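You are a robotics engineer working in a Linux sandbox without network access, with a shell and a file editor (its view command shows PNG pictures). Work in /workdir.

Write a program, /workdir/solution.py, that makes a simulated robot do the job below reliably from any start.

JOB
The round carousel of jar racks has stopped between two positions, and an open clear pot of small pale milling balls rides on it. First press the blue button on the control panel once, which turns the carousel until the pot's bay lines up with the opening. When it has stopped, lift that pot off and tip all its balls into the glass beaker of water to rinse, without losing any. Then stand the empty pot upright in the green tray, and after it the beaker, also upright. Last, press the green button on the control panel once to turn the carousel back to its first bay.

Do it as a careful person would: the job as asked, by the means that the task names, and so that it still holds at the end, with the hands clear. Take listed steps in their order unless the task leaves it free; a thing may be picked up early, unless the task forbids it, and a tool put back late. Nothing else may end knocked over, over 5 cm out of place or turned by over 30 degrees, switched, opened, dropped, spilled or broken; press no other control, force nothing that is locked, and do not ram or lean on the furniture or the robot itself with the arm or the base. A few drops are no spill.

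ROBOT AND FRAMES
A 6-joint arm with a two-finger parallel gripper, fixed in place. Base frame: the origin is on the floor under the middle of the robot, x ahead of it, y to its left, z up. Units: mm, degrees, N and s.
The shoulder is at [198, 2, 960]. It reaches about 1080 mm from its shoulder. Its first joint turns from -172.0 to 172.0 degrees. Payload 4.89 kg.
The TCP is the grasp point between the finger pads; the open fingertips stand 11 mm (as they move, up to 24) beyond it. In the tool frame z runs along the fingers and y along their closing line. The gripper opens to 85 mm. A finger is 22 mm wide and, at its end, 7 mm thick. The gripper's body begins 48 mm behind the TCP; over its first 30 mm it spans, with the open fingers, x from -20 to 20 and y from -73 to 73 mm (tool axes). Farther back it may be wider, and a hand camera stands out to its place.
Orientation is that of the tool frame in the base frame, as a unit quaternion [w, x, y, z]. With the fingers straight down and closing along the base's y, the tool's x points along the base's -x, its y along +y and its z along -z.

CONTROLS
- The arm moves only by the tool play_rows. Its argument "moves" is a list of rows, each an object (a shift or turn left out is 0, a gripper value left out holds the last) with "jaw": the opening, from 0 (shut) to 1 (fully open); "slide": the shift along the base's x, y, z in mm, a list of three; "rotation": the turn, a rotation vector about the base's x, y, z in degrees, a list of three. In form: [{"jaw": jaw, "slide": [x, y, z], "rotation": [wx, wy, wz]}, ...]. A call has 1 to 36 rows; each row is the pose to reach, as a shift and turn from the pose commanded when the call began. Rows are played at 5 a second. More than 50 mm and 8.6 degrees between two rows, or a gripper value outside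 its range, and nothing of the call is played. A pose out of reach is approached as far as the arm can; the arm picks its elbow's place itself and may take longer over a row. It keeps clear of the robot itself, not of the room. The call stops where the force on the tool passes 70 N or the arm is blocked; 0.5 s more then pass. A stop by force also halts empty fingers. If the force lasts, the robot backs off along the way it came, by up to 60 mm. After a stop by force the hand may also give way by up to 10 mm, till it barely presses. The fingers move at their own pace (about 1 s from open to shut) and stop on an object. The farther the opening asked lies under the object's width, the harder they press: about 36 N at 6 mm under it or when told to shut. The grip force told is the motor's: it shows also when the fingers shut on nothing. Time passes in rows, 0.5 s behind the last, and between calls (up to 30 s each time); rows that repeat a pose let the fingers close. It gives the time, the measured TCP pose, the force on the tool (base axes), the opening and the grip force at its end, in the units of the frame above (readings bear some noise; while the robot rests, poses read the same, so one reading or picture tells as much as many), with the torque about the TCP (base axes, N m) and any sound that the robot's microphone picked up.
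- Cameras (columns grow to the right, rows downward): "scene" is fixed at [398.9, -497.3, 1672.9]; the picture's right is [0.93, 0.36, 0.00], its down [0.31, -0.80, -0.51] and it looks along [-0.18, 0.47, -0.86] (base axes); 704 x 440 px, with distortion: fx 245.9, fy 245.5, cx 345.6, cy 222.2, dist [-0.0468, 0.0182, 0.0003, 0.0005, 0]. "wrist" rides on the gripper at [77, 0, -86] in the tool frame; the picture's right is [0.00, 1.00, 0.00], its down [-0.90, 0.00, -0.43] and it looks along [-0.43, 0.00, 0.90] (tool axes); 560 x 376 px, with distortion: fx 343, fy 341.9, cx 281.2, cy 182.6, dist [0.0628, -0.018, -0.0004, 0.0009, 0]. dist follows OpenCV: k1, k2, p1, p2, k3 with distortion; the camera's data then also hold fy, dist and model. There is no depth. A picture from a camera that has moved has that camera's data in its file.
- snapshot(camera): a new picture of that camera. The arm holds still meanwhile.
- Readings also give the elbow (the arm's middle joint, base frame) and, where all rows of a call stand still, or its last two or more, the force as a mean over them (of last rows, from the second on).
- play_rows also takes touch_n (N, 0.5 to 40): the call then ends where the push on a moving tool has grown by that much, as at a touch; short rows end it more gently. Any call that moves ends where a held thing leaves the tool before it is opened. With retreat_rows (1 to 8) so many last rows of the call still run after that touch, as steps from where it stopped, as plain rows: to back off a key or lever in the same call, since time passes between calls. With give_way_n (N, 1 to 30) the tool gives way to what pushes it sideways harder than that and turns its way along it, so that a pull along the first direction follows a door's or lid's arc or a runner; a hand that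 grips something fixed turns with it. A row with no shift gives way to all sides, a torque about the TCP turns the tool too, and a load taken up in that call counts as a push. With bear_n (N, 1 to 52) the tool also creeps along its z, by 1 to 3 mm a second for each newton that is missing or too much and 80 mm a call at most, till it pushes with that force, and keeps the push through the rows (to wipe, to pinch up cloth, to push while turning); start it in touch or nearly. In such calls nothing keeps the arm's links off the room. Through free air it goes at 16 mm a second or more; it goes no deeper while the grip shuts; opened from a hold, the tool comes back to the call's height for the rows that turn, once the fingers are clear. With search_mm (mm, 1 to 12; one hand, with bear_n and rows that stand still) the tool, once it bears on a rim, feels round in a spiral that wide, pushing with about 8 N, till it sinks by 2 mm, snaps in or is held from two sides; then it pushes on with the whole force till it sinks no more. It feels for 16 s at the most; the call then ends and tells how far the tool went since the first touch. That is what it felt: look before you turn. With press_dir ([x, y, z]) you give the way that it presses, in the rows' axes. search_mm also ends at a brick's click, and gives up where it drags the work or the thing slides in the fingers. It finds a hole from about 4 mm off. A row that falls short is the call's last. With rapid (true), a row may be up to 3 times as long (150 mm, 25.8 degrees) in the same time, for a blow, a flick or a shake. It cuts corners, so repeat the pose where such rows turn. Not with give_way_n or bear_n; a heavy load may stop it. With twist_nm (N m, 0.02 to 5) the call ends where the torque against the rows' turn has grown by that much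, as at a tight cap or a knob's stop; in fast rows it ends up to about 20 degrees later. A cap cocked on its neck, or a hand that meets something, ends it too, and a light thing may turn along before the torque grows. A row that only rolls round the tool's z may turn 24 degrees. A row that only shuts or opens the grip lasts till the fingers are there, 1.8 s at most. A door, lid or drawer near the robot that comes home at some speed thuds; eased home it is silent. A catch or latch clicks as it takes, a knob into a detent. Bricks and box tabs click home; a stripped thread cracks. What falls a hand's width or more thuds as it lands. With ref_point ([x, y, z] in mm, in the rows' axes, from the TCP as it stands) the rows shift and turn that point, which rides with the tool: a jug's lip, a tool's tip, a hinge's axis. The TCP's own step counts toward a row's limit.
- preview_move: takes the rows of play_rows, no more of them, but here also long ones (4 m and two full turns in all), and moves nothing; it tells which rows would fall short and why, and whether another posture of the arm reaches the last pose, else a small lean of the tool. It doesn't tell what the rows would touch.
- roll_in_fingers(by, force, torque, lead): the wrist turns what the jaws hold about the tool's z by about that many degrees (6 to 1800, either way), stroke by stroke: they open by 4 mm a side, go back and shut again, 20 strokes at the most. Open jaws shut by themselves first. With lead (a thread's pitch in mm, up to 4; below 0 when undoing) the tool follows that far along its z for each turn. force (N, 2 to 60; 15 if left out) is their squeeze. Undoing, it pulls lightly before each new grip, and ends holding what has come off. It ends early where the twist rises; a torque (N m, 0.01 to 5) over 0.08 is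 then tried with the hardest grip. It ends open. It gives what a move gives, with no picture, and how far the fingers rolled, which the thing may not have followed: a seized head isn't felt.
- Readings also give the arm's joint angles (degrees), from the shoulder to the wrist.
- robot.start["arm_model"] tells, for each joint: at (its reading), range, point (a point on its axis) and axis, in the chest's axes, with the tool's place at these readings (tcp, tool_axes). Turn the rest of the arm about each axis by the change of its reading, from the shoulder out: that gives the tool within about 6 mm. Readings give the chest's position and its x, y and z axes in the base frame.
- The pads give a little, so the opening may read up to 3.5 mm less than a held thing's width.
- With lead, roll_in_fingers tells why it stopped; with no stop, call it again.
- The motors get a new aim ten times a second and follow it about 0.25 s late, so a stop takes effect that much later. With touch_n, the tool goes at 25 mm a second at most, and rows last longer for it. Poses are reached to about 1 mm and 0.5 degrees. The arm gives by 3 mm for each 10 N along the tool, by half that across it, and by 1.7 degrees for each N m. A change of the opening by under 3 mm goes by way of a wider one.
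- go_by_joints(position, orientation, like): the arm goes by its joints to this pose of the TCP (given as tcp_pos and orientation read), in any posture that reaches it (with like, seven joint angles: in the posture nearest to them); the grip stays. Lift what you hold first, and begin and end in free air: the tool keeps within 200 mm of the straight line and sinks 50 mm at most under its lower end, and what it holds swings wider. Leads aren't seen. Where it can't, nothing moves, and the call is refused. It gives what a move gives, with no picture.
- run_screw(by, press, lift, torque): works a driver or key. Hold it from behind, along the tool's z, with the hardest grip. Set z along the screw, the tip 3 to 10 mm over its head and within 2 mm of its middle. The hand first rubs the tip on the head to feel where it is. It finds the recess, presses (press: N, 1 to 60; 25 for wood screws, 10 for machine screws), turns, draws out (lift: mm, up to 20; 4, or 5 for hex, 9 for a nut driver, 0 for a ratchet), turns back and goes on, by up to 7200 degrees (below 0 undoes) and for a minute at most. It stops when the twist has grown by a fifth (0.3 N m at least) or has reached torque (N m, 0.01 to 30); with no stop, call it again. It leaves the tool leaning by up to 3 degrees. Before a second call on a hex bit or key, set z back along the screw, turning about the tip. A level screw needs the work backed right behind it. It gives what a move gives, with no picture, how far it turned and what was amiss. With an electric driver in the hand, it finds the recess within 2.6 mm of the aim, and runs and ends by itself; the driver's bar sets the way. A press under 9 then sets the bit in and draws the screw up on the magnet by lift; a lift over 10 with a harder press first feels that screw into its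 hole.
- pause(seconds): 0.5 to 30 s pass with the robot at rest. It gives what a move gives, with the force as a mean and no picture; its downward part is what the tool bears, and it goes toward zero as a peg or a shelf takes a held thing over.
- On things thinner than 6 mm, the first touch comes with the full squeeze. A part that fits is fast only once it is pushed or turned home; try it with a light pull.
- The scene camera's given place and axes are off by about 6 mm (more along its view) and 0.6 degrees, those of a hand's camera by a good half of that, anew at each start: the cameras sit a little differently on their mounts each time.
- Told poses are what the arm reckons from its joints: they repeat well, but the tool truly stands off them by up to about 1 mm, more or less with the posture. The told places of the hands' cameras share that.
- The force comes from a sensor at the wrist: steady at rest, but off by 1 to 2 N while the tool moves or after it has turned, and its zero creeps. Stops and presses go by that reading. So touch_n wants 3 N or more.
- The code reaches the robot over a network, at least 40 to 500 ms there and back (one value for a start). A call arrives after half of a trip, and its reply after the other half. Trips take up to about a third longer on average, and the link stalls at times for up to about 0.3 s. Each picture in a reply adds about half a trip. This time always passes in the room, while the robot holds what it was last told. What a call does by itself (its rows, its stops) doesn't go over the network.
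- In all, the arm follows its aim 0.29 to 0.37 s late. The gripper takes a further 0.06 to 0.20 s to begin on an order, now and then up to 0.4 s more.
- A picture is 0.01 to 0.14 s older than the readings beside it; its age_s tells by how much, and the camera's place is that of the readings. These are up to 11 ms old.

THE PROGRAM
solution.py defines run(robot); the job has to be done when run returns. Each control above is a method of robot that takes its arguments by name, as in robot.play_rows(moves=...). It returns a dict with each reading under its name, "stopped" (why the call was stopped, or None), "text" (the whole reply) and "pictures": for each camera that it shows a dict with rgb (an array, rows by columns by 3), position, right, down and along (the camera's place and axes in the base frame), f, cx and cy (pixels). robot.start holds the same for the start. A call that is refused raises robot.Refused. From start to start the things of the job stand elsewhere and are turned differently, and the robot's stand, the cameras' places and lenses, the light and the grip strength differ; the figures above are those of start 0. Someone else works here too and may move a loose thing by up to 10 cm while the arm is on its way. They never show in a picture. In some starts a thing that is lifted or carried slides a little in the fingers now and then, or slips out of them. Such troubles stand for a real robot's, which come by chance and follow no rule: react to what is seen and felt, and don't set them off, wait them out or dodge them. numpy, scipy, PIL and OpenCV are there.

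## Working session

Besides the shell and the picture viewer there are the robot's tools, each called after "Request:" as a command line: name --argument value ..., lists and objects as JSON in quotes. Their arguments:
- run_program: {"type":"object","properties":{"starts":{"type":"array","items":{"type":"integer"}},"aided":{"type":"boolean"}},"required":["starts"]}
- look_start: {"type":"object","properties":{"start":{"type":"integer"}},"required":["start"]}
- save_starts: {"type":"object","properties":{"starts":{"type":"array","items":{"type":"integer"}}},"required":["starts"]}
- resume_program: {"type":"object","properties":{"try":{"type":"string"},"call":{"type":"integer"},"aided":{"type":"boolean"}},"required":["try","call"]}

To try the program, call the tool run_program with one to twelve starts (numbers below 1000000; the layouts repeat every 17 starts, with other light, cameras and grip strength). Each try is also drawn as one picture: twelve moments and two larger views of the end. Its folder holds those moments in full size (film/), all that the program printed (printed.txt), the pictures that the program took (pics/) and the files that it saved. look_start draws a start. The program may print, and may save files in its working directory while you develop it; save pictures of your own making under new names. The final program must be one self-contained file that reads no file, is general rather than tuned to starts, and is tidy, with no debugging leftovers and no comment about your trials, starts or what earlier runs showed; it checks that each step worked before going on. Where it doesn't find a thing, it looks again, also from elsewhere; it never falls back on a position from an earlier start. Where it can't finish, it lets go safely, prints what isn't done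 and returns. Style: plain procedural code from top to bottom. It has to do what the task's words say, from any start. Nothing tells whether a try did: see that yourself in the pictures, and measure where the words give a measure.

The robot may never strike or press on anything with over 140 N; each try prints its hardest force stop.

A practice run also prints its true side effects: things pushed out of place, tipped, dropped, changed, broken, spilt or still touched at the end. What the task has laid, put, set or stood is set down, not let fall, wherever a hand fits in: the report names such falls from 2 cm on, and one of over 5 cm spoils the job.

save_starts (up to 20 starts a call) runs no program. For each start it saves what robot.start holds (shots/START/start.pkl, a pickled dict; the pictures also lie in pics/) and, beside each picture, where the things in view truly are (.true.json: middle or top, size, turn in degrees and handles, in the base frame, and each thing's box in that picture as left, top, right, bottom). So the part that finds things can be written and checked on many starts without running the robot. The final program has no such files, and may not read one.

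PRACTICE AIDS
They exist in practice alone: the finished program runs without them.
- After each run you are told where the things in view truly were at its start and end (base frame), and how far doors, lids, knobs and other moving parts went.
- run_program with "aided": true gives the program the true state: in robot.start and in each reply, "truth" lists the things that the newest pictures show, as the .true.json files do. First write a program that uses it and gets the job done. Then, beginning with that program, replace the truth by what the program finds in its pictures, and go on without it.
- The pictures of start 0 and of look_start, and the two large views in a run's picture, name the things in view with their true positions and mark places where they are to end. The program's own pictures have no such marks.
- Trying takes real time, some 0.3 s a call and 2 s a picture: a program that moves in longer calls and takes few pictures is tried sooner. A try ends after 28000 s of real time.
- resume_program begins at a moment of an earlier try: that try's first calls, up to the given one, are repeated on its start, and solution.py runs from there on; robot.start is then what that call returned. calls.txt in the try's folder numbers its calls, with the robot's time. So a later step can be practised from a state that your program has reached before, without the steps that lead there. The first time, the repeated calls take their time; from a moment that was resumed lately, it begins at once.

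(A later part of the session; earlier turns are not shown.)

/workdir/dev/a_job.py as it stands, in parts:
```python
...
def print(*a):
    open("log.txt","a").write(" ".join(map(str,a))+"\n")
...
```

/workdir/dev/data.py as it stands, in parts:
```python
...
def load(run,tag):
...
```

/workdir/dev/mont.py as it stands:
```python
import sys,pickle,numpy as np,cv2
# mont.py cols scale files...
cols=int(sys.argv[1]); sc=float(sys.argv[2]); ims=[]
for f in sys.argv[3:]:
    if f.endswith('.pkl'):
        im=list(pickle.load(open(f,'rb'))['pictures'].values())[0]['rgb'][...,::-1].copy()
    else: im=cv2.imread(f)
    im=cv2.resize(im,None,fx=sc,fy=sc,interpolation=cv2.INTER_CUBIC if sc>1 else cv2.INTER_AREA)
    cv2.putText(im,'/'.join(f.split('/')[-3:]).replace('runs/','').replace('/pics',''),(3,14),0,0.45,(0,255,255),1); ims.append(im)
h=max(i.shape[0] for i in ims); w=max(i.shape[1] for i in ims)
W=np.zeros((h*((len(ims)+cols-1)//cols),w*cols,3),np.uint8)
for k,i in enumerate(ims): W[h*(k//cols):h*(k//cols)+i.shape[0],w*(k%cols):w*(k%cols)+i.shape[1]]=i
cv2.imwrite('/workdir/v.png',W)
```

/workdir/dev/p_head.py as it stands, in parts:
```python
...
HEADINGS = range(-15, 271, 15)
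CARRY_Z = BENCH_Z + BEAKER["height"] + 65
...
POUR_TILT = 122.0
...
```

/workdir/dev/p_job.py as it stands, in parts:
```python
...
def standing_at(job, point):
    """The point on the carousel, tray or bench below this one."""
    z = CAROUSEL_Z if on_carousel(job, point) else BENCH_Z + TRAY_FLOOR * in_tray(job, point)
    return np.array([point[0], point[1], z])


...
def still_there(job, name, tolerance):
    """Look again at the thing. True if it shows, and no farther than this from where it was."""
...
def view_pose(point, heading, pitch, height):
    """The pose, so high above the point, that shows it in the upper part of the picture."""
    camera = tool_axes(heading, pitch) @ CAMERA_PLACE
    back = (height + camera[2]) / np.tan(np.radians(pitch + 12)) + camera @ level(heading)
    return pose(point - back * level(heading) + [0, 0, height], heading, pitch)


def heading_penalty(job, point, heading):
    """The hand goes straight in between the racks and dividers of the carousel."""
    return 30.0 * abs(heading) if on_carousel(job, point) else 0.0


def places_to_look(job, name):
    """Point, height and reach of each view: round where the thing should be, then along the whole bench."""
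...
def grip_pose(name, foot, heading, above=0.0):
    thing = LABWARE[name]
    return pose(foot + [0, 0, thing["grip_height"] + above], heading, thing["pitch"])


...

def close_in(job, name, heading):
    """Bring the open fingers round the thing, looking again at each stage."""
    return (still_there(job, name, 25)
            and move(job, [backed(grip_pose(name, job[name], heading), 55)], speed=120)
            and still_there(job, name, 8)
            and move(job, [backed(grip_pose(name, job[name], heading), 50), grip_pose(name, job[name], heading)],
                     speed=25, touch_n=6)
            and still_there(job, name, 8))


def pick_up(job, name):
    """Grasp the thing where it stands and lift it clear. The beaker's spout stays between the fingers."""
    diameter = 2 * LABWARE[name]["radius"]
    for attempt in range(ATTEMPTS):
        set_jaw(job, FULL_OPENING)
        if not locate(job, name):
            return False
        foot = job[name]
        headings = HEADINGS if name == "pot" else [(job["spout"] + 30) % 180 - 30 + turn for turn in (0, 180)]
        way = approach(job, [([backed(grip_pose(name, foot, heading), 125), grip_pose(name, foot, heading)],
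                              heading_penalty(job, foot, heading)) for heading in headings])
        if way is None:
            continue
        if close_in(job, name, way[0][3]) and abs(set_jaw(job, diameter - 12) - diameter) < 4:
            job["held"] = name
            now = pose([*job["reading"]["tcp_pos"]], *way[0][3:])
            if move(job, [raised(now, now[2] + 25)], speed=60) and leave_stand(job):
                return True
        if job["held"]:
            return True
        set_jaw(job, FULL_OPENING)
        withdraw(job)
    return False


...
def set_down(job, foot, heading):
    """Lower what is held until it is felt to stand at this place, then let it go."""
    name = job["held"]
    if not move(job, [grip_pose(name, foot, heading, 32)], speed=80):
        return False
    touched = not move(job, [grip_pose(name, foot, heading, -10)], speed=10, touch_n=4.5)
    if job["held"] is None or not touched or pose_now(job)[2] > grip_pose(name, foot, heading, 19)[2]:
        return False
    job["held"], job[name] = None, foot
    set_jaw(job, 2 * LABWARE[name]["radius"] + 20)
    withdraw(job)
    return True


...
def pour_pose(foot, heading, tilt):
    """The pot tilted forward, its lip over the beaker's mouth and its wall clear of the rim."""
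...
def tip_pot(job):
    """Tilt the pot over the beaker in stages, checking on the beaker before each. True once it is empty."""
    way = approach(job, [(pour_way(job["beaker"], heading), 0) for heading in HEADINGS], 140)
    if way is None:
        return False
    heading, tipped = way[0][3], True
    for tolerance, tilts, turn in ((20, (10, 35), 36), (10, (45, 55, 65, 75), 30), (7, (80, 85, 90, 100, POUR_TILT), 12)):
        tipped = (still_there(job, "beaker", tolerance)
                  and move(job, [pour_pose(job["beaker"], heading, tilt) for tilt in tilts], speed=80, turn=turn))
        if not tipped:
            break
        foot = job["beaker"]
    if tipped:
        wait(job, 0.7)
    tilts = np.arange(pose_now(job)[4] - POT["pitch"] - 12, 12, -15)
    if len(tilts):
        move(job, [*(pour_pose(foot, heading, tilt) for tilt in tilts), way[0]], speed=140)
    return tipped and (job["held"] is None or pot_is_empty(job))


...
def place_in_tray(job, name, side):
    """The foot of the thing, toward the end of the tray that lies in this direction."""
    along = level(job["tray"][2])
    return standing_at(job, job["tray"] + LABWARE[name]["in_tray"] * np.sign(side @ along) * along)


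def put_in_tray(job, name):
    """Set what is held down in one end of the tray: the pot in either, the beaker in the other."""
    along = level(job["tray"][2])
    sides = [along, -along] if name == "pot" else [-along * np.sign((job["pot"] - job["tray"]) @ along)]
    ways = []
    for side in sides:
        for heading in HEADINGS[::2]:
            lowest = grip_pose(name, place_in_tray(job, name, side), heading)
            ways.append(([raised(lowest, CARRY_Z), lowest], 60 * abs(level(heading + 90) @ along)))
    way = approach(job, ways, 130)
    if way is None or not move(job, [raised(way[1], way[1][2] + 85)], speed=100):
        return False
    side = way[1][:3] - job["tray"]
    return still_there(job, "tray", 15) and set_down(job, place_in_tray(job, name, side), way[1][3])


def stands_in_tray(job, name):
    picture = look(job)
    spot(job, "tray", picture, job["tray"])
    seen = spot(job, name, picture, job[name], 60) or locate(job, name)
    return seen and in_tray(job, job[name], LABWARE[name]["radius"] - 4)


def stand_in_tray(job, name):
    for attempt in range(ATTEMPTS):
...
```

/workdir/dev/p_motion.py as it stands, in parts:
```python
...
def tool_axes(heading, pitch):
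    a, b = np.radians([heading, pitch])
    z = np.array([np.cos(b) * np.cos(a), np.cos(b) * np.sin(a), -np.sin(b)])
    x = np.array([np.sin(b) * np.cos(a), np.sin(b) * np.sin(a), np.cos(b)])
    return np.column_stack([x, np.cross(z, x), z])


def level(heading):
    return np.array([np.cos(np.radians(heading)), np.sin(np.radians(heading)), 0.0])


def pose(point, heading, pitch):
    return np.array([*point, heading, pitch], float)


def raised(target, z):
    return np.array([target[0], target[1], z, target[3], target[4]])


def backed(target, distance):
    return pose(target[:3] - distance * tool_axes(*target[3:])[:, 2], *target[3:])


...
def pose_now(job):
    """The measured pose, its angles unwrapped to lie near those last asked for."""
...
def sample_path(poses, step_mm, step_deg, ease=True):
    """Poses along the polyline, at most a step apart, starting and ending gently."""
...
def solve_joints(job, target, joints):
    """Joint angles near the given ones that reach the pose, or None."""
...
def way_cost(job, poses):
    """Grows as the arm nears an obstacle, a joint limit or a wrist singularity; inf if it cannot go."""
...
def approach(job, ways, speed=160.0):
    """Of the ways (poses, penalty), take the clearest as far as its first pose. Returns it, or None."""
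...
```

```bash
cd /workdir/dev; python - <<'E'
s=open('p_job.py').read()
a=s.index('    heading, tipped = way[0][3], True'); b=s.index('    if tipped:\n        wait')
s=s[:a]+'''    foot, heading = job["beaker"], way[0][3]
    for tolerance, tilts, turn in ((20, (10, 35), 36), (10, (45, 55, 65, 75), 30), (7, (80, 85, 90, 100, POUR_TILT), 12)):
        tipped = still_there(job, "beaker", tolerance)
        if tipped:
            foot = job["beaker"]
            tipped = move(job, [pour_pose(foot, heading, tilt) for tilt in tilts], speed=80, turn=turn)
        if not tipped:
            break
'''+s[b:]
open('p_job.py','w').write(s)
E
cat > mk.sh <<'E'
cd /workdir/dev; if [ "$1" = final ]; then cat p_head.py p_motion.py p_see.py p_job.py > ../solution.py; else cat p_head.py p_motion.py p_see.py p_job.py z_dbg.py > ../solution.py; fi
python -c "import ast;ast.parse(open('../solution.py').read())"
E
sh mk.sh
cat > t_plan2.py <<'E'
import pickle,json,types,time
exec(open('p_head.py').read()+open('p_motion.py').read()+open('p_see.py').read()+open('p_job.py').read())
np.set_printoptions(suppress=True,linewidth=220,precision=0)
def setpose(job,w):
    j=np.array(job['reading']['joint angles'],float)
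    for t in sample_path([pose_now(job),w],40,10,False): j=solve_joints(job,t,j)
    q=Rotation.from_matrix(tool_axes(*w[3:])).as_quat()
    job['reading']={'joint angles':j,'tcp_pos':w[:3],'orientation':[q[3],*q[:3]],'grip_width':85}; job['heading']=w[3]
def move(job,poses,*a,**k):
    for p in poses: setpose(job,p)
    return True
def mkjob(s):
    d=pickle.load(open(f'../shots/{s}/start.pkl','rb')); T={}
    for c in ('scene','wrist'):
        for t in json.load(open(f'../shots/{s}/pics/000_{c}.true.json'))['things']: T.setdefault(t['name'],t)
    B=np.array(T['back button']['centre'],float); b=np.array([*T['lab beaker']['centre'][:2],850.])
    return dict(robot=types.SimpleNamespace(start=d),reading=d,heading=180,blue=B,beaker=b,pot=None,tray=None,held=None),T
if __name__=='__main__':
  for s in (0,1,2):
    job,T=mkjob(s); print(job['blue'],job['reading']['tcp_pos'])
    for w in [(380,-380,90,80),(330, -400, 0, 45), (380, -450, 0, 55), (380, -200, 0, 40), (330, -500, -15, 35),(400, 0, 30, 40), (380, 250, 60, 40)]:
        p=pose([w[0],w[1],1280],*w[2:]); print(w,way_cost(job,[p]),end=' ');setpose(job,p); print(job['reading']['joint angles'])
    job,T=mkjob(s); setpose(job,pose([380,-380,1280],90,80)); setpose(job,pose([330,-400,1280],0,45))
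    for name in('tray','pot'):
      for point,h,reach in places_to_look(job,name):
        point=standing_at(job,point); t=time.time()
        w=approach(job,[([view_pose(point,hd,90 if name=='tray' else 45,h)],heading_penalty(job,point,hd)) for hd in HEADINGS]); print(name,point,h,w,round(time.time()-t,2))
    if s==0: continue
    break
E
python t_plan2.py
```

```text
[ 652. -475. 1018.] [199.0, -441.8, 1308.8]
(380, -380, 90, 80) 33.48404255783692 [-67.   7.   0.  60.  58.  86.  22.]
(330, -400, 0, 45) 18.17477569846506 [-95. -13.   0.  90.  72.  45.  83.]
(380, -450, 0, 55) 4.3094089535788695 [-84.  -2.   0.  79.  81.  55.  97.]
(380, -200, 0, 40) 11.013200684493656 [-90. -39.   0. 107.  69.  40.  90.]
(330, -500, -15, 35) 9.367656769610354 [-97.  -7.   0.  95.  98.  36. 103.]
(400, 0, 30, 40) 21.22638701203627 [-69. -43.   0. 105.  51.  41.  76.]
(380, 250, 60, 40) 17.113540215618904 [-12. -39.   0. 113.  94.  43. 117.]
tray [ 422. -395.  850.] 370 [array([ 441., -390., 1220.,   15.,   90.])] 0.13
tray [ 422. -145.  850.] 370 [array([ 441., -140., 1220.,   15.,   90.])] 0.11
tray [422. 105. 850.] 370 [array([ 439.,  115., 1220.,   30.,   90.])] 0.11
tray [ 422. -625.  850.] 370 [array([ 439., -615., 1220.,   30.,   90.])] 0.21
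tray [ 522. -625.  850.] 260 [array([ 519., -627., 1110.,   30.,   90.])] 0.09
tray [ 362. -625.  850.] 260 [array([ 359., -627., 1110.,   30.,   90.])] 0.09
tray [ 522. -425.  850.] 260 [array([ 520., -428., 1110.,   60.,   90.])] 0.1
tray [ 362. -425.  850.] 260 [array([ 360., -428., 1110.,   60.,   90.])] 0.08
tray [ 522. -225.  850.] 260 [array([ 520., -228., 1110.,   60.,   90.])] 0.09
tray [ 362. -225.  850.] 260 [array([ 360., -228., 1110.,   60.,   90.])] 0.08
tray [522. -25. 850.] 260 [array([ 521.,  -28., 1110.,   75.,   90.])] 0.09
tray [362. -25. 850.] 260 [array([ 361.,  -28., 1110.,   75.,   90.])] 0.08
tray [522. 175. 850.] 260 [array([ 521.,  172., 1110.,   75.,   90.])] 0.09
tray [362. 175. 850.] 260 [array([ 362.,  172., 1110.,   90.,   90.])] 0.07
pot [ 852. -225.  883.] 215 [array([ 644., -225., 1098.,    0.,   45.])] 0.19
pot [ 852. -225.  883.] 300 [array([ 589., -225., 1183.,    0.,   45.])] 0.11
pot [ 852. -145.  883.] 215 [array([ 644., -145., 1098.,    0.,   45.])] 0.12
pot [ 852. -305.  883.] 215 [array([ 644., -305., 1098.,    0.,   45.])] 0.13
pot [ 772. -225.  883.] 215 [array([ 564., -225., 1098.,    0.,   45.])] 0.12
pot [ 932. -225.  883.] 215 [array([ 724., -225., 1098.,    0.,   45.])] 0.13
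[ 652. -575. 1018.] [53.7, -471.7, 1226.1]
(380, -380, 90, 80) 38.81414289757922 [-68.   7.   0.  60.  58.  86.  22.]
(330, -400, 0, 45) 18.17982574559839 [-95. -13.   0.  90.  72.  45.  83.]
(380, -450, 0, 55) 4.312672901766917 [-84.  -2.   0.  79.  81.  55.  97.]
(380, -200, 0, 40) 11.011433053400644 [-90. -39.   0. 107.  69.  40.  90.]
(330, -500, -15, 35) 9.372439678828446 [-97.  -7.   0.  95.  98.  36. 103.]
(400, 0, 30, 40) 21.241865171842914 [-69. -44.   0. 105.  51.  41.  76.]
(380, 250, 60, 40) 17.134277565133026 [-12. -39.   0. 113.  94.  43. 117.]
tray [ 422. -495.  850.] 370 [array([ 441., -490., 1220.,   15.,   90.])] 0.13
tray [ 422. -245.  850.] 370 [array([ 441., -240., 1220.,   15.,   90.])] 0.11
tray [422.   5. 850.] 370 [array([ 441.,   10., 1220.,   15.,   90.])] 0.11
tray [ 422. -725.  850.] 370 None 0.54
tray [ 522. -725.  850.] 260 None 0.58
tray [ 362. -725.  850.] 260 [array([ 359., -724., 1110.,  -15.,   90.])] 0.21
tray [ 522. -525.  850.] 260 [array([ 519., -527., 1110.,   30.,   90.])] 0.12
tray [ 362. -525.  850.] 260 [array([ 359., -527., 1110.,   30.,   90.])] 0.09
tray [ 522. -325.  850.] 260 [array([ 520., -327., 1110.,   45.,   90.])] 0.1
tray [ 362. -325.  850.] 260 [array([ 360., -327., 1110.,   45.,   90.])] 0.08
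tray [ 522. -125.  850.] 260 [array([ 520., -128., 1110.,   60.,   90.])] 0.1
tray [ 362. -125.  850.] 260 [array([ 360., -128., 1110.,   60.,   90.])] 0.08
tray [522.  75. 850.] 260 [array([ 522.,   72., 1110.,   90.,   90.])] 0.09
tray [362.  75. 850.] 260 [array([ 363.,   72., 1110.,  105.,   90.])] 0.07
pot [ 852. -325.  883.] 215 [array([ 644., -325., 1098.,    0.,   45.])] 0.19
pot [ 852. -325.  883.] 300 [array([ 589., -325., 1183.,    0.,   45.])] 0.11
pot [ 852. -245.  883.] 215 [array([ 644., -245., 1098.,    0.,   45.])] 0.11
pot [ 852. -405.  883.] 215 [array([ 644., -405., 1098.,    0.,   45.])] 0.12
pot [ 772. -325.  883.] 215 [array([ 564., -325., 1098.,    0.,   45.])] 0.11
pot [ 932. -325.  883.] 215 [array([ 724., -325., 1098.,    0.,   45.])] 0.13
```

Request:
run_program --starts '[17,18,19]'

```text
start 17: the program ran to its end; ended at 189 s after 105 calls; force stops 0; side effects: none; picture: runs/007_start17/film.png
truly, at the start (base frame, mm): back button middle [652.0, -475.0, 1018.0], slid to -0.0 (shut 0.0, open 4.0); ball pot middle [860.0, 67.0, 913.0], turned 49.0 degrees; lab beaker middle [492.0, -366.0, 897.0], turned -101.0 degrees; jar tray top [425.0, -145.0, 854.0], turned -35.0 degrees; next button middle [652.0, -530.0, 1018.0], slid to -0.0 (shut 0.0, open 4.0); emergency stop button middle [630.0, -640.0, 1093.0], slid to 0.0 (shut 0.0, open 8.0); cell light switch middle [647.0, -585.0, 1016.0], turned to 90.0 degrees (shut 0.0, open 90.0); cell power switch middle [648.0, -640.0, 1016.0], turned to 90.0 degrees (shut 0.0, open 90.0); jar tray middle [425.0, -145.0, 864.0], turned -35.0 degrees
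truly, at the end (base frame, mm): back button middle [652.0, -475.0, 1018.0], slid to -0.0 (shut 0.0, open 4.0); lab beaker middle [492.0, -366.0, 897.0], turned -101.0 degrees; jar tray top [425.0, -145.0, 854.0], turned -35.0 degrees; next button middle [652.0, -530.0, 1018.0], slid to -0.0 (shut 0.0, open 4.0); cell light switch middle [647.0, -585.0, 1016.0], turned to 90.0 degrees (shut 0.0, open 90.0); emergency stop button middle [630.0, -640.0, 1093.0], slid to 0.0 (shut 0.0, open 8.0); crucible middle [583.0, -595.0, 872.0], turned -90.0 degrees; jar tray middle [425.0, -145.0, 864.0], turned -35.0 degrees; cell power switch middle [648.0, -640.0, 1016.0], turned to 90.0 degrees (shut 0.0, open 90.0); firing tray middle [585.0, -620.0, 857.0], turned -92.0 degrees; crucible middle [583.0, -640.0, 872.0], turned -53.0 degrees
truly, parts that move: back button slides from 0 (shut) to 4 (open) mm: -0 at the start, -0 to 3.1 on the way, -0 at the end; next button slides from 0 (shut) to 4 (open) mm: -0 at the start, -0 to -0 on the way, -0 at the end; emergency stop button slides from 0 (shut) to 8 (open) mm: 0 at the start, 0 to 0 on the way, 0 at the end; cell light switch turns from 0 (shut) to 90 (open) degrees: 90 at the start, 90 to 90 on the way, 90 at the end; cell power switch turns from 0 (shut) to 90 (open) degrees: 90 at the start, 90 to 90 on the way, 90 at the end
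Not done: standing the beaker in the tray; turning the carousel back with the green button.

start 18: the program ran to its end; ended at 152 s after 70 calls; force stops 0; side effects: none; picture: runs/007_start18/film.png
truly, at the start (base frame, mm): back button middle [652.0, -575.0, 1018.0], slid to -0.0 (shut 0.0, open 4.0); ball pot middle [860.0, -66.0, 913.0], turned 172.0 degrees; lab beaker middle [504.0, -590.0, 897.0], turned 129.0 degrees; jar tray top [448.0, -381.0, 854.0], turned 123.0 degrees; next button middle [652.0, -630.0, 1018.0], slid to -0.0 (shut 0.0, open 4.0)
truly, at the end (base frame, mm): back button middle [652.0, -575.0, 1018.0], slid to -0.0 (shut 0.0, open 4.0); ball pot middle [859.0, -336.0, 913.0], turned -137.0 degrees; lab beaker middle [504.0, -590.0, 897.0], turned 129.0 degrees; jar tray top [448.0, -381.0, 854.0], turned 123.0 degrees; next button middle [652.0, -630.0, 1018.0], slid to -0.0 (shut 0.0, open 4.0); jar lid middle [822.0, -178.0, 934.0], turned 95.0 degrees; jar lid middle [861.0, -178.0, 934.0], turned 134.0 degrees; jar lid middle [900.0, -178.0, 934.0], turned -78.0 degrees; sample jar middle [822.0, -178.0, 911.0], turned 95.0 degrees; sample jar middle [861.0, -178.0, 911.0], turned 134.0 degrees; jar lid middle [822.0, -138.0, 934.0], turned -148.0 degrees; sample jar middle [900.0, -178.0, 911.0], turned -78.0 degrees; jar lid middle [938.0, -178.0, 934.0], turned 160.0 degrees; jar lid middle [861.0, -138.0, 934.0], turned -22.0 degrees; jar lid middle [1007.0, -412.0, 934.0], turned -174.0 degrees; jar lid middle [899.0, -138.0, 934.0], turned 23.0 degrees
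truly, parts that move: back button slides from 0 (shut) to 4 (open) mm: -0 at the start, -0 to 3.2 on the way, -0 at the end; next button slides from 0 (shut) to 4 (open) mm: -0 at the start, -0 to -0 on the way, -0 at the end; cell light switch turns from 0 (shut) to 90 (open) degrees: 90 at the start, 90 to 90 on the way, 90 at the end; cell power switch turns from 0 (shut) to 90 (open) degrees: 90 at the start, 90 to 90 on the way, 90 at the end; emergency stop button slides from 0 (shut) to 8 (open) mm: 0 at the start, 0 to 0 on the way, 0 at the end; mixer hood turns from 0 (shut) to 80 (open) degrees: -0 at the start, -0 to -0 on the way, -0 at the end; mixer time dial turns from 0 (shut) to 90 (open) degrees: 0 at the start, 0 to 0 on the way, 0 at the end
Not done: standing the pot in the tray; standing the beaker in the tray; turning the carousel back with the green button.

start 19: the program ran to its end; ended at 201 s after 111 calls; force stops 0; side effects: none; picture: runs/007_start19/film.png
truly, at the start (base frame, mm): back button middle [652.0, -525.0, 1018.0], slid to -0.0 (shut 0.0, open 4.0); ball pot middle [848.0, -3.0, 913.0], turned 166.0 degrees; lab beaker middle [398.0, -388.0, 897.0], turned -157.0 degrees; jar tray top [404.0, -99.0, 854.0], turned -67.0 degrees; next button middle [652.0, -580.0, 1018.0], slid to -0.0 (shut 0.0, open 4.0); jar lid middle [591.0, 25.0, 901.0], turned -50.0 degrees; jar lid middle [591.0, 105.0, 901.0], turned -90.0 degrees; sample jar middle [591.0, 25.0, 878.0], turned -50.0 degrees; jar tray middle [404.0, -99.0, 864.0], turned -67.0 degrees; slurry jar middle [591.0, 105.0, 878.0], turned -90.0 degrees; transfer rack middle [610.0, 65.0, 858.0], turned -90.0 degrees; ethanol pump middle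 [645.0, 300.0, 1046.0], slid to -0.0 (shut 0.0, open 20.0)
truly, at the end (base frame, mm): back button middle [652.0, -525.0, 1018.0], slid to -0.0 (shut 0.0, open 4.0); ball pot middle [427.0, -148.0, 884.0], turned -38.0 degrees; lab beaker middle [398.0, -388.0, 897.0], turned -157.0 degrees; jar tray top [404.0, -99.0, 854.0], turned -67.0 degrees; next button middle [652.0, -580.0, 1018.0], slid to -0.0 (shut 0.0, open 4.0); jar tray middle [404.0, -99.0, 864.0], turned -67.0 degrees; cell light switch middle [647.0, -635.0, 1016.0], turned to 90.0 degrees (shut 0.0, open 90.0); crucible middle [583.0, -645.0, 872.0], turned -90.0 degrees; emergency stop button middle [630.0, -690.0, 1093.0], slid to 0.0 (shut 0.0, open 8.0); cell power switch middle [648.0, -690.0, 1016.0], turned to 90.0 degrees (shut 0.0, open 90.0); firing tray middle [585.0, -670.0, 857.0], turned -92.0 degrees; crucible middle [583.0, -690.0, 872.0], turned -53.0 degrees
truly, parts that move: back button slides from 0 (shut) to 4 (open) mm: -0 at the start, -0 to 3.2 on the way, -0 at the end; next button slides from 0 (shut) to 4 (open) mm: -0 at the start, -0 to -0 on the way, -0 at the end; ethanol pump slides from 0 (shut) to 20 (open) mm: -0 at the start, -0 to -0 on the way, -0 at the end; emergency stop button slides from 0 (shut) to 8 (open) mm: 0 at the start, 0 to 0 on the way, 0 at the end; cell light switch turns from 0 (shut) to 90 (open) degrees: 90 at the start, 90 to 90 on the way, 90 at the end; cell power switch turns from 0 (shut) to 90 (open) degrees: 90 at the start, 90 to 90 on the way, 90 at the end; mixer hood turns from 0 (shut) to 80 (open) degrees: -0 at the start, -0 to -0 on the way, -0 at the end
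Not done: standing the beaker in the tray; turning the carousel back with the green button.
```

```bash
cd /workdir/runs; for s in 17 18; do echo == $s; cut -c1-200 007_start$s/log.txt | head -90; done
```

```text
== 17
> find_panel [] t 1.2
< find_panel True ('blue', [653.0, -472.5, 1019.0], 'mount', [-3.6, 0.2, -0.8], 0.72) w 85.2
> locate ['tray'] t 9.3
  approach [442.2, -387.3, 1220.0, 15.0, 90.0]
  #2 spot tray True [428.6, -143.2, 144.5] score 0.65 shift None reach 350.0 
< locate True  w 85.2
> locate ['beaker'] t 13.1
  approach [442.2, -387.3, 1220.0, 15.0, 90.0]
  #3 spot beaker True [492.2, -366.2, 850.0] score 0.98 shift None reach 350.0 80
< locate True  w 85.2
> press_button ['blue'] t 15.6
  approach [473.0, -472.5, 1099.0, 0.0, 30.0]
  STOP t 30.3 [623.9, -475.0, 1021.3, 0.1, 30.2] w 0.0 F [-3.2, 1.3, -0.1] click stopped in row 10: the force on the tool changed by as much as was asked; the commanded pose now lies on the row's line
  change #6-#7 0.0000
  change #4-#7 0.0618
< press_button True ('blue', [653.1, -474.7, 1018.3], 'mount', [-3.6, 0.0, 0.0], 0.77) w 0.0
> pick_up ['pot'] t 35.0
  > locate ['pot'] t 38.1
    approach [645.0, -224.7, 1098.0, 0.0, 45.0]
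    #8 spot pot True [836.1, -213.7, 883.0] score 0.74 shift None reach 130.0 
  < locate True  w 85.2
  approach [747.7, -213.7, 1003.4, 0.0, 45.0]
  #9 spot pot True [836.1, -213.7, 883.0] score 0.74 shift 0.0 reach 130.0 
  #10 spot pot True [833.1, -214.7, 883.0] score 0.81 shift 3.2 reach 130.0 
  #11 spot pot True [835.1, -215.7, 883.0] score 0.73 shift 2.2 reach 130.0 
< pick_up True  w 47.3
> tip_pot [] t 60.0
  approach [405.6, -416.2, 1010.0, 30.0, 45.0]
  #12 spot beaker True [491.7, -367.8, 850.0] score 0.93 shift 1.7 reach 130.0 80
  #13 spot beaker True [492.0, -367.9, 850.0] score 0.94 shift 0.4 reach 130.0 80
  #14 spot beaker True [491.3, -368.7, 850.0] score 0.97 shift 1.1 reach 130.0 70
  #15 balls 0
< tip_pot True  w 47.3
> put_in_tray ['pot'] t 83.3
  approach [470.9, -173.4, 1010.0, 135.0, 45.0]
  #16 spot tray True [426.4, -148.2, 144.7] score 0.41 shift 5.4 reach 130.0 
  STOP t 97.5 [468.7, -178.0, 887.0, 135.2, 44.8] w 46.3 F [0.5, 0.1, 0.1]  stopped in row 19: the force on the tool changed by as much as was asked; the commanded pose now lies on the row's line, as 
< put_in_tray True  w 68.4
> stands_in_tray ['pot'] t 102.3
  #17 spot tray True [425.0, -146.5, 145.3] score 0.75 shift 2.2 reach 130.0 
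  #17 spot pot True [468.9, -179.2, 854.0] score 0.89 shift 1.0 reach 60 
< stands_in_tray True  w 68.4
> pick_up ['beaker'] t 102.3
  > locate ['beaker'] t 104.7
    approach [500.5, -377.9, 1065.0, 135.0, 90.0]
    #18 spot beaker True [492.1, -369.3, 850.0] score 0.96 shift 1.1 reach 130.0 80
  < locate True  w 85.2
  approach [492.1, -369.3, 1046.0, 80.0, 90.0]
  #19 spot beaker True [491.8, -368.3, 850.0] score 0.96 shift 1.1 reach 130.0 80
  #20 spot beaker True [491.9, -368.3, 850.0] score 0.96 shift 0.1 reach 130.0 80
  #21 spot beaker False [491.9, -368.3, 850.0] score 0.46 shift 0.0 reach 130.0 80
  > locate ['beaker'] t 123.6
    approach [488.5, -380.9, 1065.0, 75.0, 90.0]
    #22 spot beaker True [491.6, -368.0, 850.0] score 0.98 shift 0.5 reach 130.0 80
  < locate True  w 85.2
  approach [491.6, -368.0, 1046.0, 80.0, 90.0]
  #23 spot beaker True [491.6, -368.4, 850.0] score 0.92 shift 0.4 reach 130.0 80
  #24 spot beaker True [492.0, -368.3, 850.0] score 0.96 shift 0.4 reach 130.0 80
  #25 spot beaker False [492.0, -368.3, 850.0] score 0.47 shift 0.0 reach 130.0 80
  > locate ['beaker'] t 139.8
    approach [488.7, -380.9, 1065.0, 75.0, 90.0]
    #26 spot beaker True [491.8, -368.0, 850.0] score 0.96 shift 0.4 reach 130.0 80
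  < locate True  w 85.2
  approach [491.8, -368.0, 1046.0, 80.0, 90.0]
  #27 spot beaker True [491.4, -368.2, 850.0] score 0.94 shift 0.5 reach 130.0 80
  #28 spot beaker True [492.0, -368.3, 850.0] score 0.94 shift 0.5 reach 130.0 80
  #29 spot beaker False [492.0, -368.3, 850.0] score 0.41 shift 0.0 reach 130.0 80
  > locate ['beaker'] t 156.2
    approach [488.6, -380.9, 1065.0, 75.0, 90.0]
    #30 spot beaker True [491.8, -368.1, 850.0] score 0.98 shift 0.3 reach 130.0 80
  < locate True  w 85.2
  approach [491.8, -368.1, 1046.0, 80.0, 90.0]
  #31 spot beaker True [491.7, -368.3, 850.0] score 0.96 shift 0.2 reach 130.0 80
  #32 spot beaker True [492.3, -368.4, 850.0] score 0.94 shift 0.5 reach 130.0 80
  #33 spot beaker False [492.3, -368.4, 850.0] score 0.45 shift 0.0 reach 130.0 80
  > locate ['beaker'] t 172.3
    approach [488.9, -381.0, 1065.0, 75.0, 90.0]
    #34 spot beaker True [492.0, -368.0, 850.0] score 0.97 shift 0.5 reach 130.0 80
  < locate True  w 85.2
  approach [492.0, -368.0, 1046.0, 80.0, 90.0]
  #35 spot beaker True [491.5, -368.2, 850.0] score 0.95 shift 0.5 reach 130.0 80
  #36 spot beaker True [491.9, -368.5, 850.0] score 0.94 shift 0.5 reach 130.0 80
  #37 spot beaker False [491.9, -368.5, 850.0] score 0.48 shift 0.0 reach 130.0 80
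< pick_up False  w 85.2
> let_go [] t 187.1
< let_go None  w 85.2
== 18
> find_panel [] t 1.2
< find_panel True ('blue', [650.4, -574.4, 1020.0], 'mount', [-0.2, -6.6, -0.6], 0.77) w 85.2
> locate ['tray'] t 9.4
  approach [439.6, -489.3, 1220.0, 15.0, 90.0]
  #2 spot tray True [449.0, -382.4, 123.4] score 0.85 shift None reach 350.0 
< locate True  w 85.2
> locate ['beaker'] t 13.0
  approach [439.6, -489.3, 1220.0, 15.0, 90.0]
  #3 spot beaker True [501.9, -588.1, 850.0] score 0.85 shift None reach 350.0 310
< locate True  w 85.2
> press_button ['blue'] t 15.3
  approach [470.4, -574.4, 1100.0, 0.0, 30.0]
  STOP t 30.3 [624.1, -575.7, 1021.5, 0.0, 30.0] w 0.0 F [-3.4, 0.5, -0.1] click stopped in row 12: the force on the tool changed by as much as was asked; the commanded pose now lies on the row's line
  change #6-#7 0.0000
  change #4-#7 0.0636
< press_button True ('blue', [651.8, -575.4, 1019.0], 'mount', [-0.2, -6.6, -0.6], 0.77) w 0.0
> pick_up ['pot'] t 35.0
  > locate ['pot'] t 38.1
    approach [643.7, -325.4, 1098.0, 0.0, 45.0]
    #8 spot pot True [858.8, -335.4, 883.0] score 0.62 shift None reach 130.0 
  < locate True  w 85.2
  approach [770.4, -335.4, 1003.4, 0.0, 45.0]
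  #9 spot pot True [859.8, -336.4, 883.0] score 0.70 shift 1.4 reach 130.0 
  #10 spot pot True [860.8, -336.4, 883.0] score 0.75 shift 1.0 reach 130.0 
  #11 spot pot True [859.8, -336.4, 883.0] score 0.73 shift 1.0 reach 130.0 
< pick_up True  w 46.4
> tip_pot [] t 60.4
  approach [431.2, -658.8, 1010.0, 45.0, 45.0]
  #12 spot beaker True [501.5, -589.7, 850.0] score 0.96 shift 1.7 reach 130.0 310
  #13 spot beaker True [501.7, -589.5, 850.0] score 0.96 shift 0.3 reach 130.0 310
  #14 spot beaker True [500.9, -590.1, 850.0] score 0.94 shift 1.0 reach 130.0 310
  #15 balls 0
< tip_pot True  w 46.4
> put_in_tray ['pot'] t 83.0
  approach [420.4, -339.0, 1010.0, 135.0, 45.0]
  #16 spot tray False [449.0, -382.4, 123.4] score 0.02 shift 0.0 reach 130.0 
< put_in_tray False  w 46.4
> locate ['tray'] t 89.5
  approach [344.9, -562.7, 1069.0, 60.0, 45.0]
  #17 spot tray True [445.4, -383.8, 122.6] score 0.96 shift 3.8 reach 130.0 
< locate True  w 46.4
> put_in_tray ['pot'] t 94.2
  approach [417.4, -340.0, 1010.0, 135.0, 45.0]
  #18 spot tray False [445.4, -383.8, 122.6] score 0.01 shift 0.0 reach 130.0 
< put_in_tray False  w 46.4
> locate ['tray'] t 100.4
  approach [341.4, -564.0, 1069.0, 60.0, 45.0]
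  #19 spot tray True [445.1, -382.7, 122.8] score 0.97 shift 1.1 reach 130.0 
< locate True  w 46.4
> put_in_tray ['pot'] t 104.9
  approach [416.9, -339.0, 1010.0, 135.0, 45.0]
  #20 spot tray False [445.1, -382.7, 122.8] score 0.01 shift 0.0 reach 130.0 
< put_in_tray False  w 46.4
> locate ['tray'] t 111.1
  approach [341.0, -562.9, 1069.0, 60.0, 45.0]
  #21 spot tray True [445.8, -383.7, 122.7] score 0.96 shift 1.2 reach 130.0 
< locate True  w 46.4
> put_in_tray ['pot'] t 115.5
  approach [417.7, -339.9, 1010.0, 135.0, 45.0]
  #22 spot tray False [445.8, -383.7, 122.7] score 0.01 shift 0.0 reach 130.0 
< put_in_tray False  w 46.4
> locate ['tray'] t 121.6
  approach [341.7, -563.9, 1069.0, 60.0, 45.0]
  #23 spot tray True [445.0, -383.4, 122.7] score 0.96 shift 0.8 reach 130.0 
< locate True  w 46.4
> put_in_tray ['pot'] t 126.1
  approach [417.0, -339.6, 1010.0, 135.0, 45.0]
  #24 spot tray False [445.0, -383.4, 122.7] score 0.01 shift 0.0 reach 130.0 
< put_in_tray False  w 46.4
> let_go [] t 132.3
  approach [859.8, -336.4, 1010.0, 0.0, 45.0]
  STOP t 145.6 [859.2, -336.5, 915.8, 0.3, 45.0] w 46.4 F [0.5, -0.4, 0.7]  stopped in row 19: the force on the tool changed by as much as was asked; the commanded pose now lies on the row's line, as 
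< let_go None  w 68.4
```

```bash
cd /workdir/dev; python - <<'E'
s=open('p_job.py').read()
a=s.index('def close_in'); b=s.index('def pick_up')
s=s[:a]+'''def close_in(job, name, heading):
    """Bring the open fingers round the thing, looking again at each stage at which it is in view."""
    return (still_there(job, name, 25)
            and move(job, [backed(grip_pose(name, job[name], heading), 55)], speed=120)
            and still_there(job, name, 8)
            and move(job, [backed(grip_pose(name, job[name], heading), 50), grip_pose(name, job[name], heading)],
                     speed=25, touch_n=6)
            and (name == "beaker" or still_there(job, name, 8)))


'''+s[b:]
a=s.index('def put_in_tray'); b=s.index('def stands_in_tray')
s=s[:a]+'''def put_in_tray(job, name):
    """Set what is held down in one end of the tray, after a last look at the tray.

    The pot goes in either end, lengthwise to keep the fingers off the wall. The beaker goes in the
    other end, crosswise to keep the tray's corners in view."""
    along = level(job["tray"][2])
    if name == "pot":
        sides, look_back, best_heading = [along, -along], 110, job["tray"][2]
    else:
        sides, look_back, best_heading = [-along * np.sign((job["pot"] - job["tray"]) @ along)], 0, job["tray"][2] + 90
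    ways = []
    for side in sides:
        for heading in HEADINGS:
            lowest = grip_pose(name, place_in_tray(job, name, side), heading)
            viewing = raised(pose(lowest[:3] - look_back * level(heading), *lowest[3:]), CARRY_Z)
            ways.append(([viewing, raised(lowest, CARRY_Z), lowest], 100 * abs(np.sin(np.radians(heading - best_heading)))))
    way = approach(job, ways, 130)
    if way is None:
        return False
    side = way[-1][:3] - job["tray"]
    return still_there(job, "tray", 15) and set_down(job, place_in_tray(job, name, side), way[-1][3])


'''+s[b:]
s=s.replace('''    if not move(job, [grip_pose(name, foot, heading, 32)], speed=80):
        return False
''','''    above = grip_pose(name, foot, heading, 32)
    if not move(job, [raised(above, CARRY_Z), above], speed=100):
        return False
''')
open('p_job.py','w').write(s)
E
sh mk.sh
cat > rep.sh <<'E'
# condensed log: only unusual lines
for d in "$@"; do echo "== $d $(tail -1 $d/printed.txt 2>/dev/null)"; grep -n -E "False|None$|STOP|HEARD|balls [1-9]|shift ([6-9]|[1-9][0-9]+)\." $d/log.txt | grep -v -E "STOP.*changed by as much" | cut -c1-230 | head -${N:-14}; done
E
```

```text
(no output)
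```

Request:
run_program --starts '[20,21,22,23]'

```text
start 20: the program ran to its end; ended at 204 s after 92 calls; force stops 0; side effects: none; picture: runs/008_start20/film.png
truly, at the start (base frame, mm): back button middle [602.0, -575.0, 1018.0], slid to -0.0 (shut 0.0, open 4.0); ball pot middle [811.0, -51.0, 913.0], turned -50.0 degrees; lab beaker middle [319.0, -468.0, 897.0], turned -33.0 degrees; jar tray top [552.0, -321.0, 854.0], turned 73.0 degrees; next button middle [602.0, -630.0, 1018.0], slid to -0.0 (shut 0.0, open 4.0)
truly, at the end (base frame, mm): back button middle [602.0, -575.0, 1018.0], slid to -0.0 (shut 0.0, open 4.0); ball pot middle [567.0, -273.0, 884.0], turned 75.0 degrees; lab beaker middle [537.0, -365.0, 901.0], turned -18.0 degrees; jar tray top [552.0, -321.0, 854.0], turned 73.0 degrees; next button middle [602.0, -630.0, 1018.0], slid to -0.0 (shut 0.0, open 4.0); cell light switch middle [597.0, -685.0, 1016.0], turned to 90.0 degrees (shut 0.0, open 90.0); emergency stop button middle [580.0, -740.0, 1093.0], slid to 0.0 (shut 0.0, open 8.0); cell power switch middle [598.0, -740.0, 1016.0], turned to 90.0 degrees (shut 0.0, open 90.0); crucible middle [533.0, -695.0, 872.0], turned -90.0 degrees; crucible middle [533.0, -740.0, 872.0], turned -53.0 degrees; firing tray middle [535.0, -720.0, 857.0], turned -92.0 degrees; jar tray middle [552.0, -321.0, 864.0], turned 73.0 degrees; jar mixer middle [495.0, -945.0, 900.0], turned -90.0 degrees
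truly, parts that move: back button slides from 0 (shut) to 4 (open) mm: -0 at the start, -0 to 3.2 on the way, -0 at the end; next button slides from 0 (shut) to 4 (open) mm: -0 at the start, -0 to 3.3 on the way, -0 at the end; cell light switch turns from 0 (shut) to 90 (open) degrees: 90 at the start, 90 to 90 on the way, 90 at the end; cell power switch turns from 0 (shut) to 90 (open) degrees: 90 at the start, 90 to 90 on the way, 90 at the end; ethanol pump slides from 0 (shut) to 20 (open) mm: -0 at the start, -0 to -0 on the way, -0 at the end; mixer start button slides from 0 (shut) to 4 (open) mm: -0 at the start, -0 to -0 on the way, -0 at the end; emergency stop button slides from 0 (shut) to 8 (open) mm: 0 at the start, 0 to 0 on the way, 0 at the end
Done.

start 21: the program ran to its end; ended at 174 s after 79 calls; force stops 0; side effects: none; picture: runs/008_start21/film.png
truly, at the start (base frame, mm): back button middle [652.0, -525.0, 1018.0], slid to -0.0 (shut 0.0, open 4.0); ball pot middle [874.0, -12.0, 913.0], turned -58.0 degrees; lab beaker middle [434.0, -422.0, 897.0], turned 77.0 degrees; jar tray top [453.0, -161.0, 854.0], turned -140.0 degrees; next button middle [652.0, -580.0, 1018.0], slid to -0.0 (shut 0.0, open 4.0); jar lid middle [591.0, 25.0, 901.0], turned -50.0 degrees; jar lid middle [591.0, 105.0, 901.0], turned -90.0 degrees; sample jar middle [591.0, 25.0, 878.0], turned -50.0 degrees; ethanol pump middle [645.0, 300.0, 1046.0], slid to -0.0 (shut 0.0, open 20.0); slurry jar middle [591.0, 105.0, 878.0], turned -90.0 degrees; transfer rack middle [610.0, 65.0, 858.0], turned -90.0 degrees; jar tray middle [453.0, -161.0, 864.0], turned -140.0 degrees
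truly, at the end (base frame, mm): back button middle [652.0, -525.0, 1018.0], slid to -0.0 (shut 0.0, open 4.0); ball pot middle [408.0, -197.0, 884.0], turned 30.0 degrees; lab beaker middle [487.0, -135.0, 901.0], turned 132.0 degrees; jar tray top [453.0, -161.0, 854.0], turned -140.0 degrees; next button middle [652.0, -580.0, 1018.0], slid to -0.0 (shut 0.0, open 4.0); cell light switch middle [647.0, -635.0, 1016.0], turned to 90.0 degrees (shut 0.0, open 90.0); emergency stop button middle [630.0, -690.0, 1093.0], slid to 0.0 (shut 0.0, open 8.0); cell power switch middle [648.0, -690.0, 1016.0], turned to 90.0 degrees (shut 0.0, open 90.0); crucible middle [583.0, -645.0, 872.0], turned -90.0 degrees; crucible middle [583.0, -690.0, 872.0], turned -53.0 degrees; firing tray middle [585.0, -670.0, 857.0], turned -92.0 degrees; jar mixer middle [545.0, -895.0, 900.0], turned -90.0 degrees; jar tray middle [453.0, -161.0, 864.0], turned -140.0 degrees
truly, parts that move: back button slides from 0 (shut) to 4 (open) mm: -0 at the start, -0 to 3.3 on the way, -0 at the end; next button slides from 0 (shut) to 4 (open) mm: -0 at the start, -0 to 3.1 on the way, -0 at the end; ethanol pump slides from 0 (shut) to 20 (open) mm: -0 at the start, -0 to -0 on the way, -0 at the end; emergency stop button slides from 0 (shut) to 8 (open) mm: 0 at the start, 0 to 0 on the way, 0 at the end; cell light switch turns from 0 (shut) to 90 (open) degrees: 90 at the start, 90 to 90 on the way, 90 at the end; cell power switch turns from 0 (shut) to 90 (open) degrees: 90 at the start, 90 to 90 on the way, 90 at the end; mixer hood turns from 0 (shut) to 80 (open) degrees: -0 at the start, -0 to -0 on the way, -0 at the end; mixer time dial turns from 0 (shut) to 90 (open) degrees: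 0 at the start, 0 to 0 on the way, 0 at the end
Done.

start 22: the program ran to its end; ended at 162 s after 78 calls; force stops 0; side effects: none; picture: runs/008_start22/film.png
truly, at the start (base frame, mm): back button middle [652.0, -525.0, 1018.0], slid to -0.0 (shut 0.0, open 4.0); ball pot middle [861.0, -1.0, 913.0], turned -50.0 degrees; lab beaker middle [325.0, -388.0, 897.0], turned 87.0 degrees; jar tray top [457.0, 12.0, 854.0], turned 106.0 degrees; next button middle [652.0, -580.0, 1018.0], slid to -0.0 (shut 0.0, open 4.0); jar lid middle [591.0, 25.0, 901.0], turned -50.0 degrees; jar tray middle [457.0, 12.0, 864.0], turned 106.0 degrees; sample jar middle [591.0, 25.0, 878.0], turned -50.0 degrees; jar lid middle [591.0, 105.0, 901.0], turned -90.0 degrees
truly, at the end (base frame, mm): back button middle [652.0, -525.0, 1018.0], slid to -0.0 (shut 0.0, open 4.0); ball pot middle [469.0, -195.0, 880.0], turned 153.0 degrees; lab beaker middle [325.0, -388.0, 897.0], turned 87.0 degrees; jar tray top [457.0, 12.0, 854.0], turned 106.0 degrees; next button middle [652.0, -580.0, 1018.0], slid to -0.0 (shut 0.0, open 4.0); jar tray middle [457.0, 12.0, 864.0], turned 106.0 degrees; jar lid middle [591.0, 25.0, 901.0], turned -50.0 degrees; sample jar middle [591.0, 25.0, 878.0], turned -50.0 degrees; transfer rack middle [610.0, 65.0, 858.0], turned -90.0 degrees; slurry jar middle [591.0, 105.0, 878.0], turned -90.0 degrees; cell light switch middle [647.0, -635.0, 1016.0], turned to 90.0 degrees (shut 0.0, open 90.0); crucible middle [583.0, -645.0, 872.0], turned -90.0 degrees
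truly, parts that move: back button slides from 0 (shut) to 4 (open) mm: -0 at the start, -0 to 3.4 on the way, -0 at the end; next button slides from 0 (shut) to 4 (open) mm: -0 at the start, -0 to -0 on the way, -0 at the end; emergency stop button slides from 0 (shut) to 8 (open) mm: 0 at the start, 0 to 0 on the way, 0 at the end; cell light switch turns from 0 (shut) to 90 (open) degrees: 90 at the start, 90 to 90 on the way, 90 at the end; cell power switch turns from 0 (shut) to 90 (open) degrees: 90 at the start, 90 to 90 on the way, 90 at the end; mixer hood turns from 0 (shut) to 80 (open) degrees: -0 at the start, -0 to -0 on the way, -0 at the end; mixer cup turns from 0 (shut) to 360 (open) degrees: -0 at the start, -0 to -0 on the way, -0 at the end; mixer start button slides from 0 (shut) to 4 (open) mm: -0 at the start, -0 to -0 on the way, -0 at the end
Not done: standing the pot in the tray; standing the beaker in the tray; turning the carousel back with the green button.

start 23: the program ran to its end; ended at 149 s after 85 calls; force stops 0; side effects: none; picture: runs/008_start23/film.png
truly, at the start (base frame, mm): back button middle [702.0, -525.0, 1018.0], slid to -0.0 (shut 0.0, open 4.0); ball pot middle [906.0, -7.0, 913.0], turned -79.0 degrees; lab beaker middle [518.0, -424.0, 897.0], turned 66.0 degrees; jar tray top [678.0, -184.0, 854.0], turned 170.0 degrees; next button middle [702.0, -580.0, 1018.0], slid to -0.0 (shut 0.0, open 4.0)
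truly, at the end (base frame, mm): back button middle [702.0, -525.0, 1018.0], slid to -0.0 (shut 0.0, open 4.0); ball pot middle [730.0, -193.0, 884.0], turned -29.0 degrees; lab beaker middle [633.0, -178.0, 901.0], turned 71.0 degrees; jar tray top [678.0, -184.0, 854.0], turned 170.0 degrees; next button middle [702.0, -580.0, 1018.0], slid to -0.0 (shut 0.0, open 4.0); cell light switch middle [697.0, -635.0, 1016.0], turned to 90.0 degrees (shut 0.0, open 90.0); emergency stop button middle [680.0, -690.0, 1093.0], slid to 0.0 (shut 0.0, open 8.0); cell power switch middle [698.0, -690.0, 1016.0], turned to 90.0 degrees (shut 0.0, open 90.0); crucible middle [633.0, -645.0, 872.0], turned -90.0 degrees; crucible middle [633.0, -690.0, 872.0], turned -53.0 degrees; firing tray middle [635.0, -670.0, 857.0], turned -92.0 degrees; jar mixer middle [595.0, -895.0, 900.0], turned -90.0 degrees; jar tray middle [678.0, -184.0, 864.0], turned 170.0 degrees
truly, parts that move: back button slides from 0 (shut) to 4 (open) mm: -0 at the start, -0 to 3 on the way, -0 at the end; next button slides from 0 (shut) to 4 (open) mm: -0 at the start, -0 to 3 on the way, -0 at the end; emergency stop button slides from 0 (shut) to 8 (open) mm: 0 at the start, 0 to 0 on the way, 0 at the end; cell light switch turns from 0 (shut) to 90 (open) degrees: 90 at the start, 90 to 90 on the way, 90 at the end; cell power switch turns from 0 (shut) to 90 (open) degrees: 90 at the start, 90 to 90 on the way, 90 at the end; ethanol pump slides from 0 (shut) to 20 (open) mm: -0 at the start, -0 to -0 on the way, -0 at the end; mixer start button slides from 0 (shut) to 4 (open) mm: -0 at the start, -0 to -0 on the way, -0 at the end
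Done.
```

```bash
cd /workdir/runs; sh ../dev/rep.sh 008_start2[013]; sed -n '/tip_pot True/,$p' 008_start22/log.txt | cut -c1-260
```

```text
== 008_start20 Done.
5:  #2 spot tray False None score 0.05 shift None reach 350.0 
7:  #3 spot tray False None score 0.05 shift None reach 350.0 
9:  #4 spot tray False None score 0.00 shift None reach 350.0 
10:  approach None
11:  approach None
13:  #5 spot tray False None score 0.00 shift None reach 350.0 
15:  #6 spot tray False None score 0.05 shift None reach 350.0 
17:  #7 spot tray False None score 0.00 shift None reach 350.0 
== 008_start21 Done.
== 008_start23 Done.
5:  #2 spot tray False None score 0.00 shift None reach 350.0 
7:  #3 spot tray False None score 0.10 shift None reach 350.0 
< tip_pot True  w 47.6
> put_in_tray ['pot'] t 92.4
  approach [499.4, -143.4, 1010.0, 105.0, 45.0]
  #17 spot tray False [456.2, 12.7, 106.4] score 0.79 shift 0.0 reach 130.0 
< put_in_tray False  w 47.1
> locate ['tray'] t 97.9
  approach [456.2, -195.4, 1069.0, 90.0, 45.0]
  #18 spot tray True [454.3, 5.3, 106.4] score 0.87 shift 7.6 reach 130.0 
< locate True  w 47.1
> put_in_tray ['pot'] t 100.7
  approach [497.4, -150.8, 1010.0, 105.0, 45.0]
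  #19 spot tray False [454.3, 5.3, 106.4] score 0.80 shift 0.0 reach 130.0 
< put_in_tray False  w 47.1
> locate ['tray'] t 103.9
  STOP t 106.7 [453.8, -202.9, 1068.9, 89.8, 45.0] w 36.3 F [0.2, -0.2, 0.2] thud None
  approach None
< locate False  w 36.3
> pick_up ['pot'] t 106.7
  > locate ['pot'] t 108.8
    approach [399.9, -403.9, 1065.0, 75.0, 45.0]
    #20 spot pot False [453.8, -202.9, 850.0] score 0.48 shift 0.0 reach 130.0 
    approach [322.1, -430.9, 1150.0, 60.0, 45.0]
    #21 spot pot True [468.8, -198.9, 850.0] score 0.51 shift 15.5 reach 130.0 
  < locate True  w 85.1
  approach [424.6, -275.4, 970.4, 60.0, 45.0]
  #22 spot pot True [470.8, -197.9, 850.0] score 0.51 shift 2.2 reach 130.0 
  #23 spot pot True [469.8, -198.9, 850.0] score 0.51 shift 1.4 reach 130.0 
  #24 spot pot True [469.8, -197.9, 850.0] score 0.59 shift 1.0 reach 130.0 
< pick_up True  w 46.7
> locate ['tray'] t 133.3
  approach [400.4, -195.7, 1069.0, 75.0, 45.0]
  #25 spot tray True [453.6, 6.9, 106.2] score 0.90 shift 1.7 reach 130.0 
< locate True  w 46.7
> put_in_tray ['pot'] t 135.5
  approach [496.6, -149.3, 1010.0, 105.0, 45.0]
  #26 spot tray False [453.6, 6.9, 106.2] score 0.80 shift 0.0 reach 130.0 
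< put_in_tray False  w 46.7
> locate ['tray'] t 139.0
  approach [453.6, -201.2, 1069.0, 90.0, 45.0]
  #27 spot tray True [453.7, 5.6, 106.7] score 0.90 shift 1.3 reach 130.0 
< locate True  w 46.7
> put_in_tray ['pot'] t 141.7
  approach [497.1, -150.4, 1010.0, 105.0, 45.0]
  #28 spot tray False [453.7, 5.6, 106.7] score 0.79 shift 0.0 reach 130.0 
< put_in_tray False  w 46.7
> let_go [] t 145.0
  approach [469.8, -197.9, 1010.0, 105.0, 45.0]
  STOP t 154.9 [469.9, -198.2, 882.6, 105.0, 45.1] w 46.7 F [0.8, 0.4, 0.3]  stopped in row 18: the force on the tool changed by as much as was asked; the commanded pose now lies on the row's line, as far along as the tool got
< let_go None  w 68.8
```

```bash
cd /workdir/runs/008_start22; python ../../dev/mont.py 3 0.9 17.pkl 18.pkl 20.pkl 21.pkl 22.pkl 23.pkl; grep -n -i "thud" -A1 -B2 calls.txt | cut -c1-400
```

```text
(no output)
```

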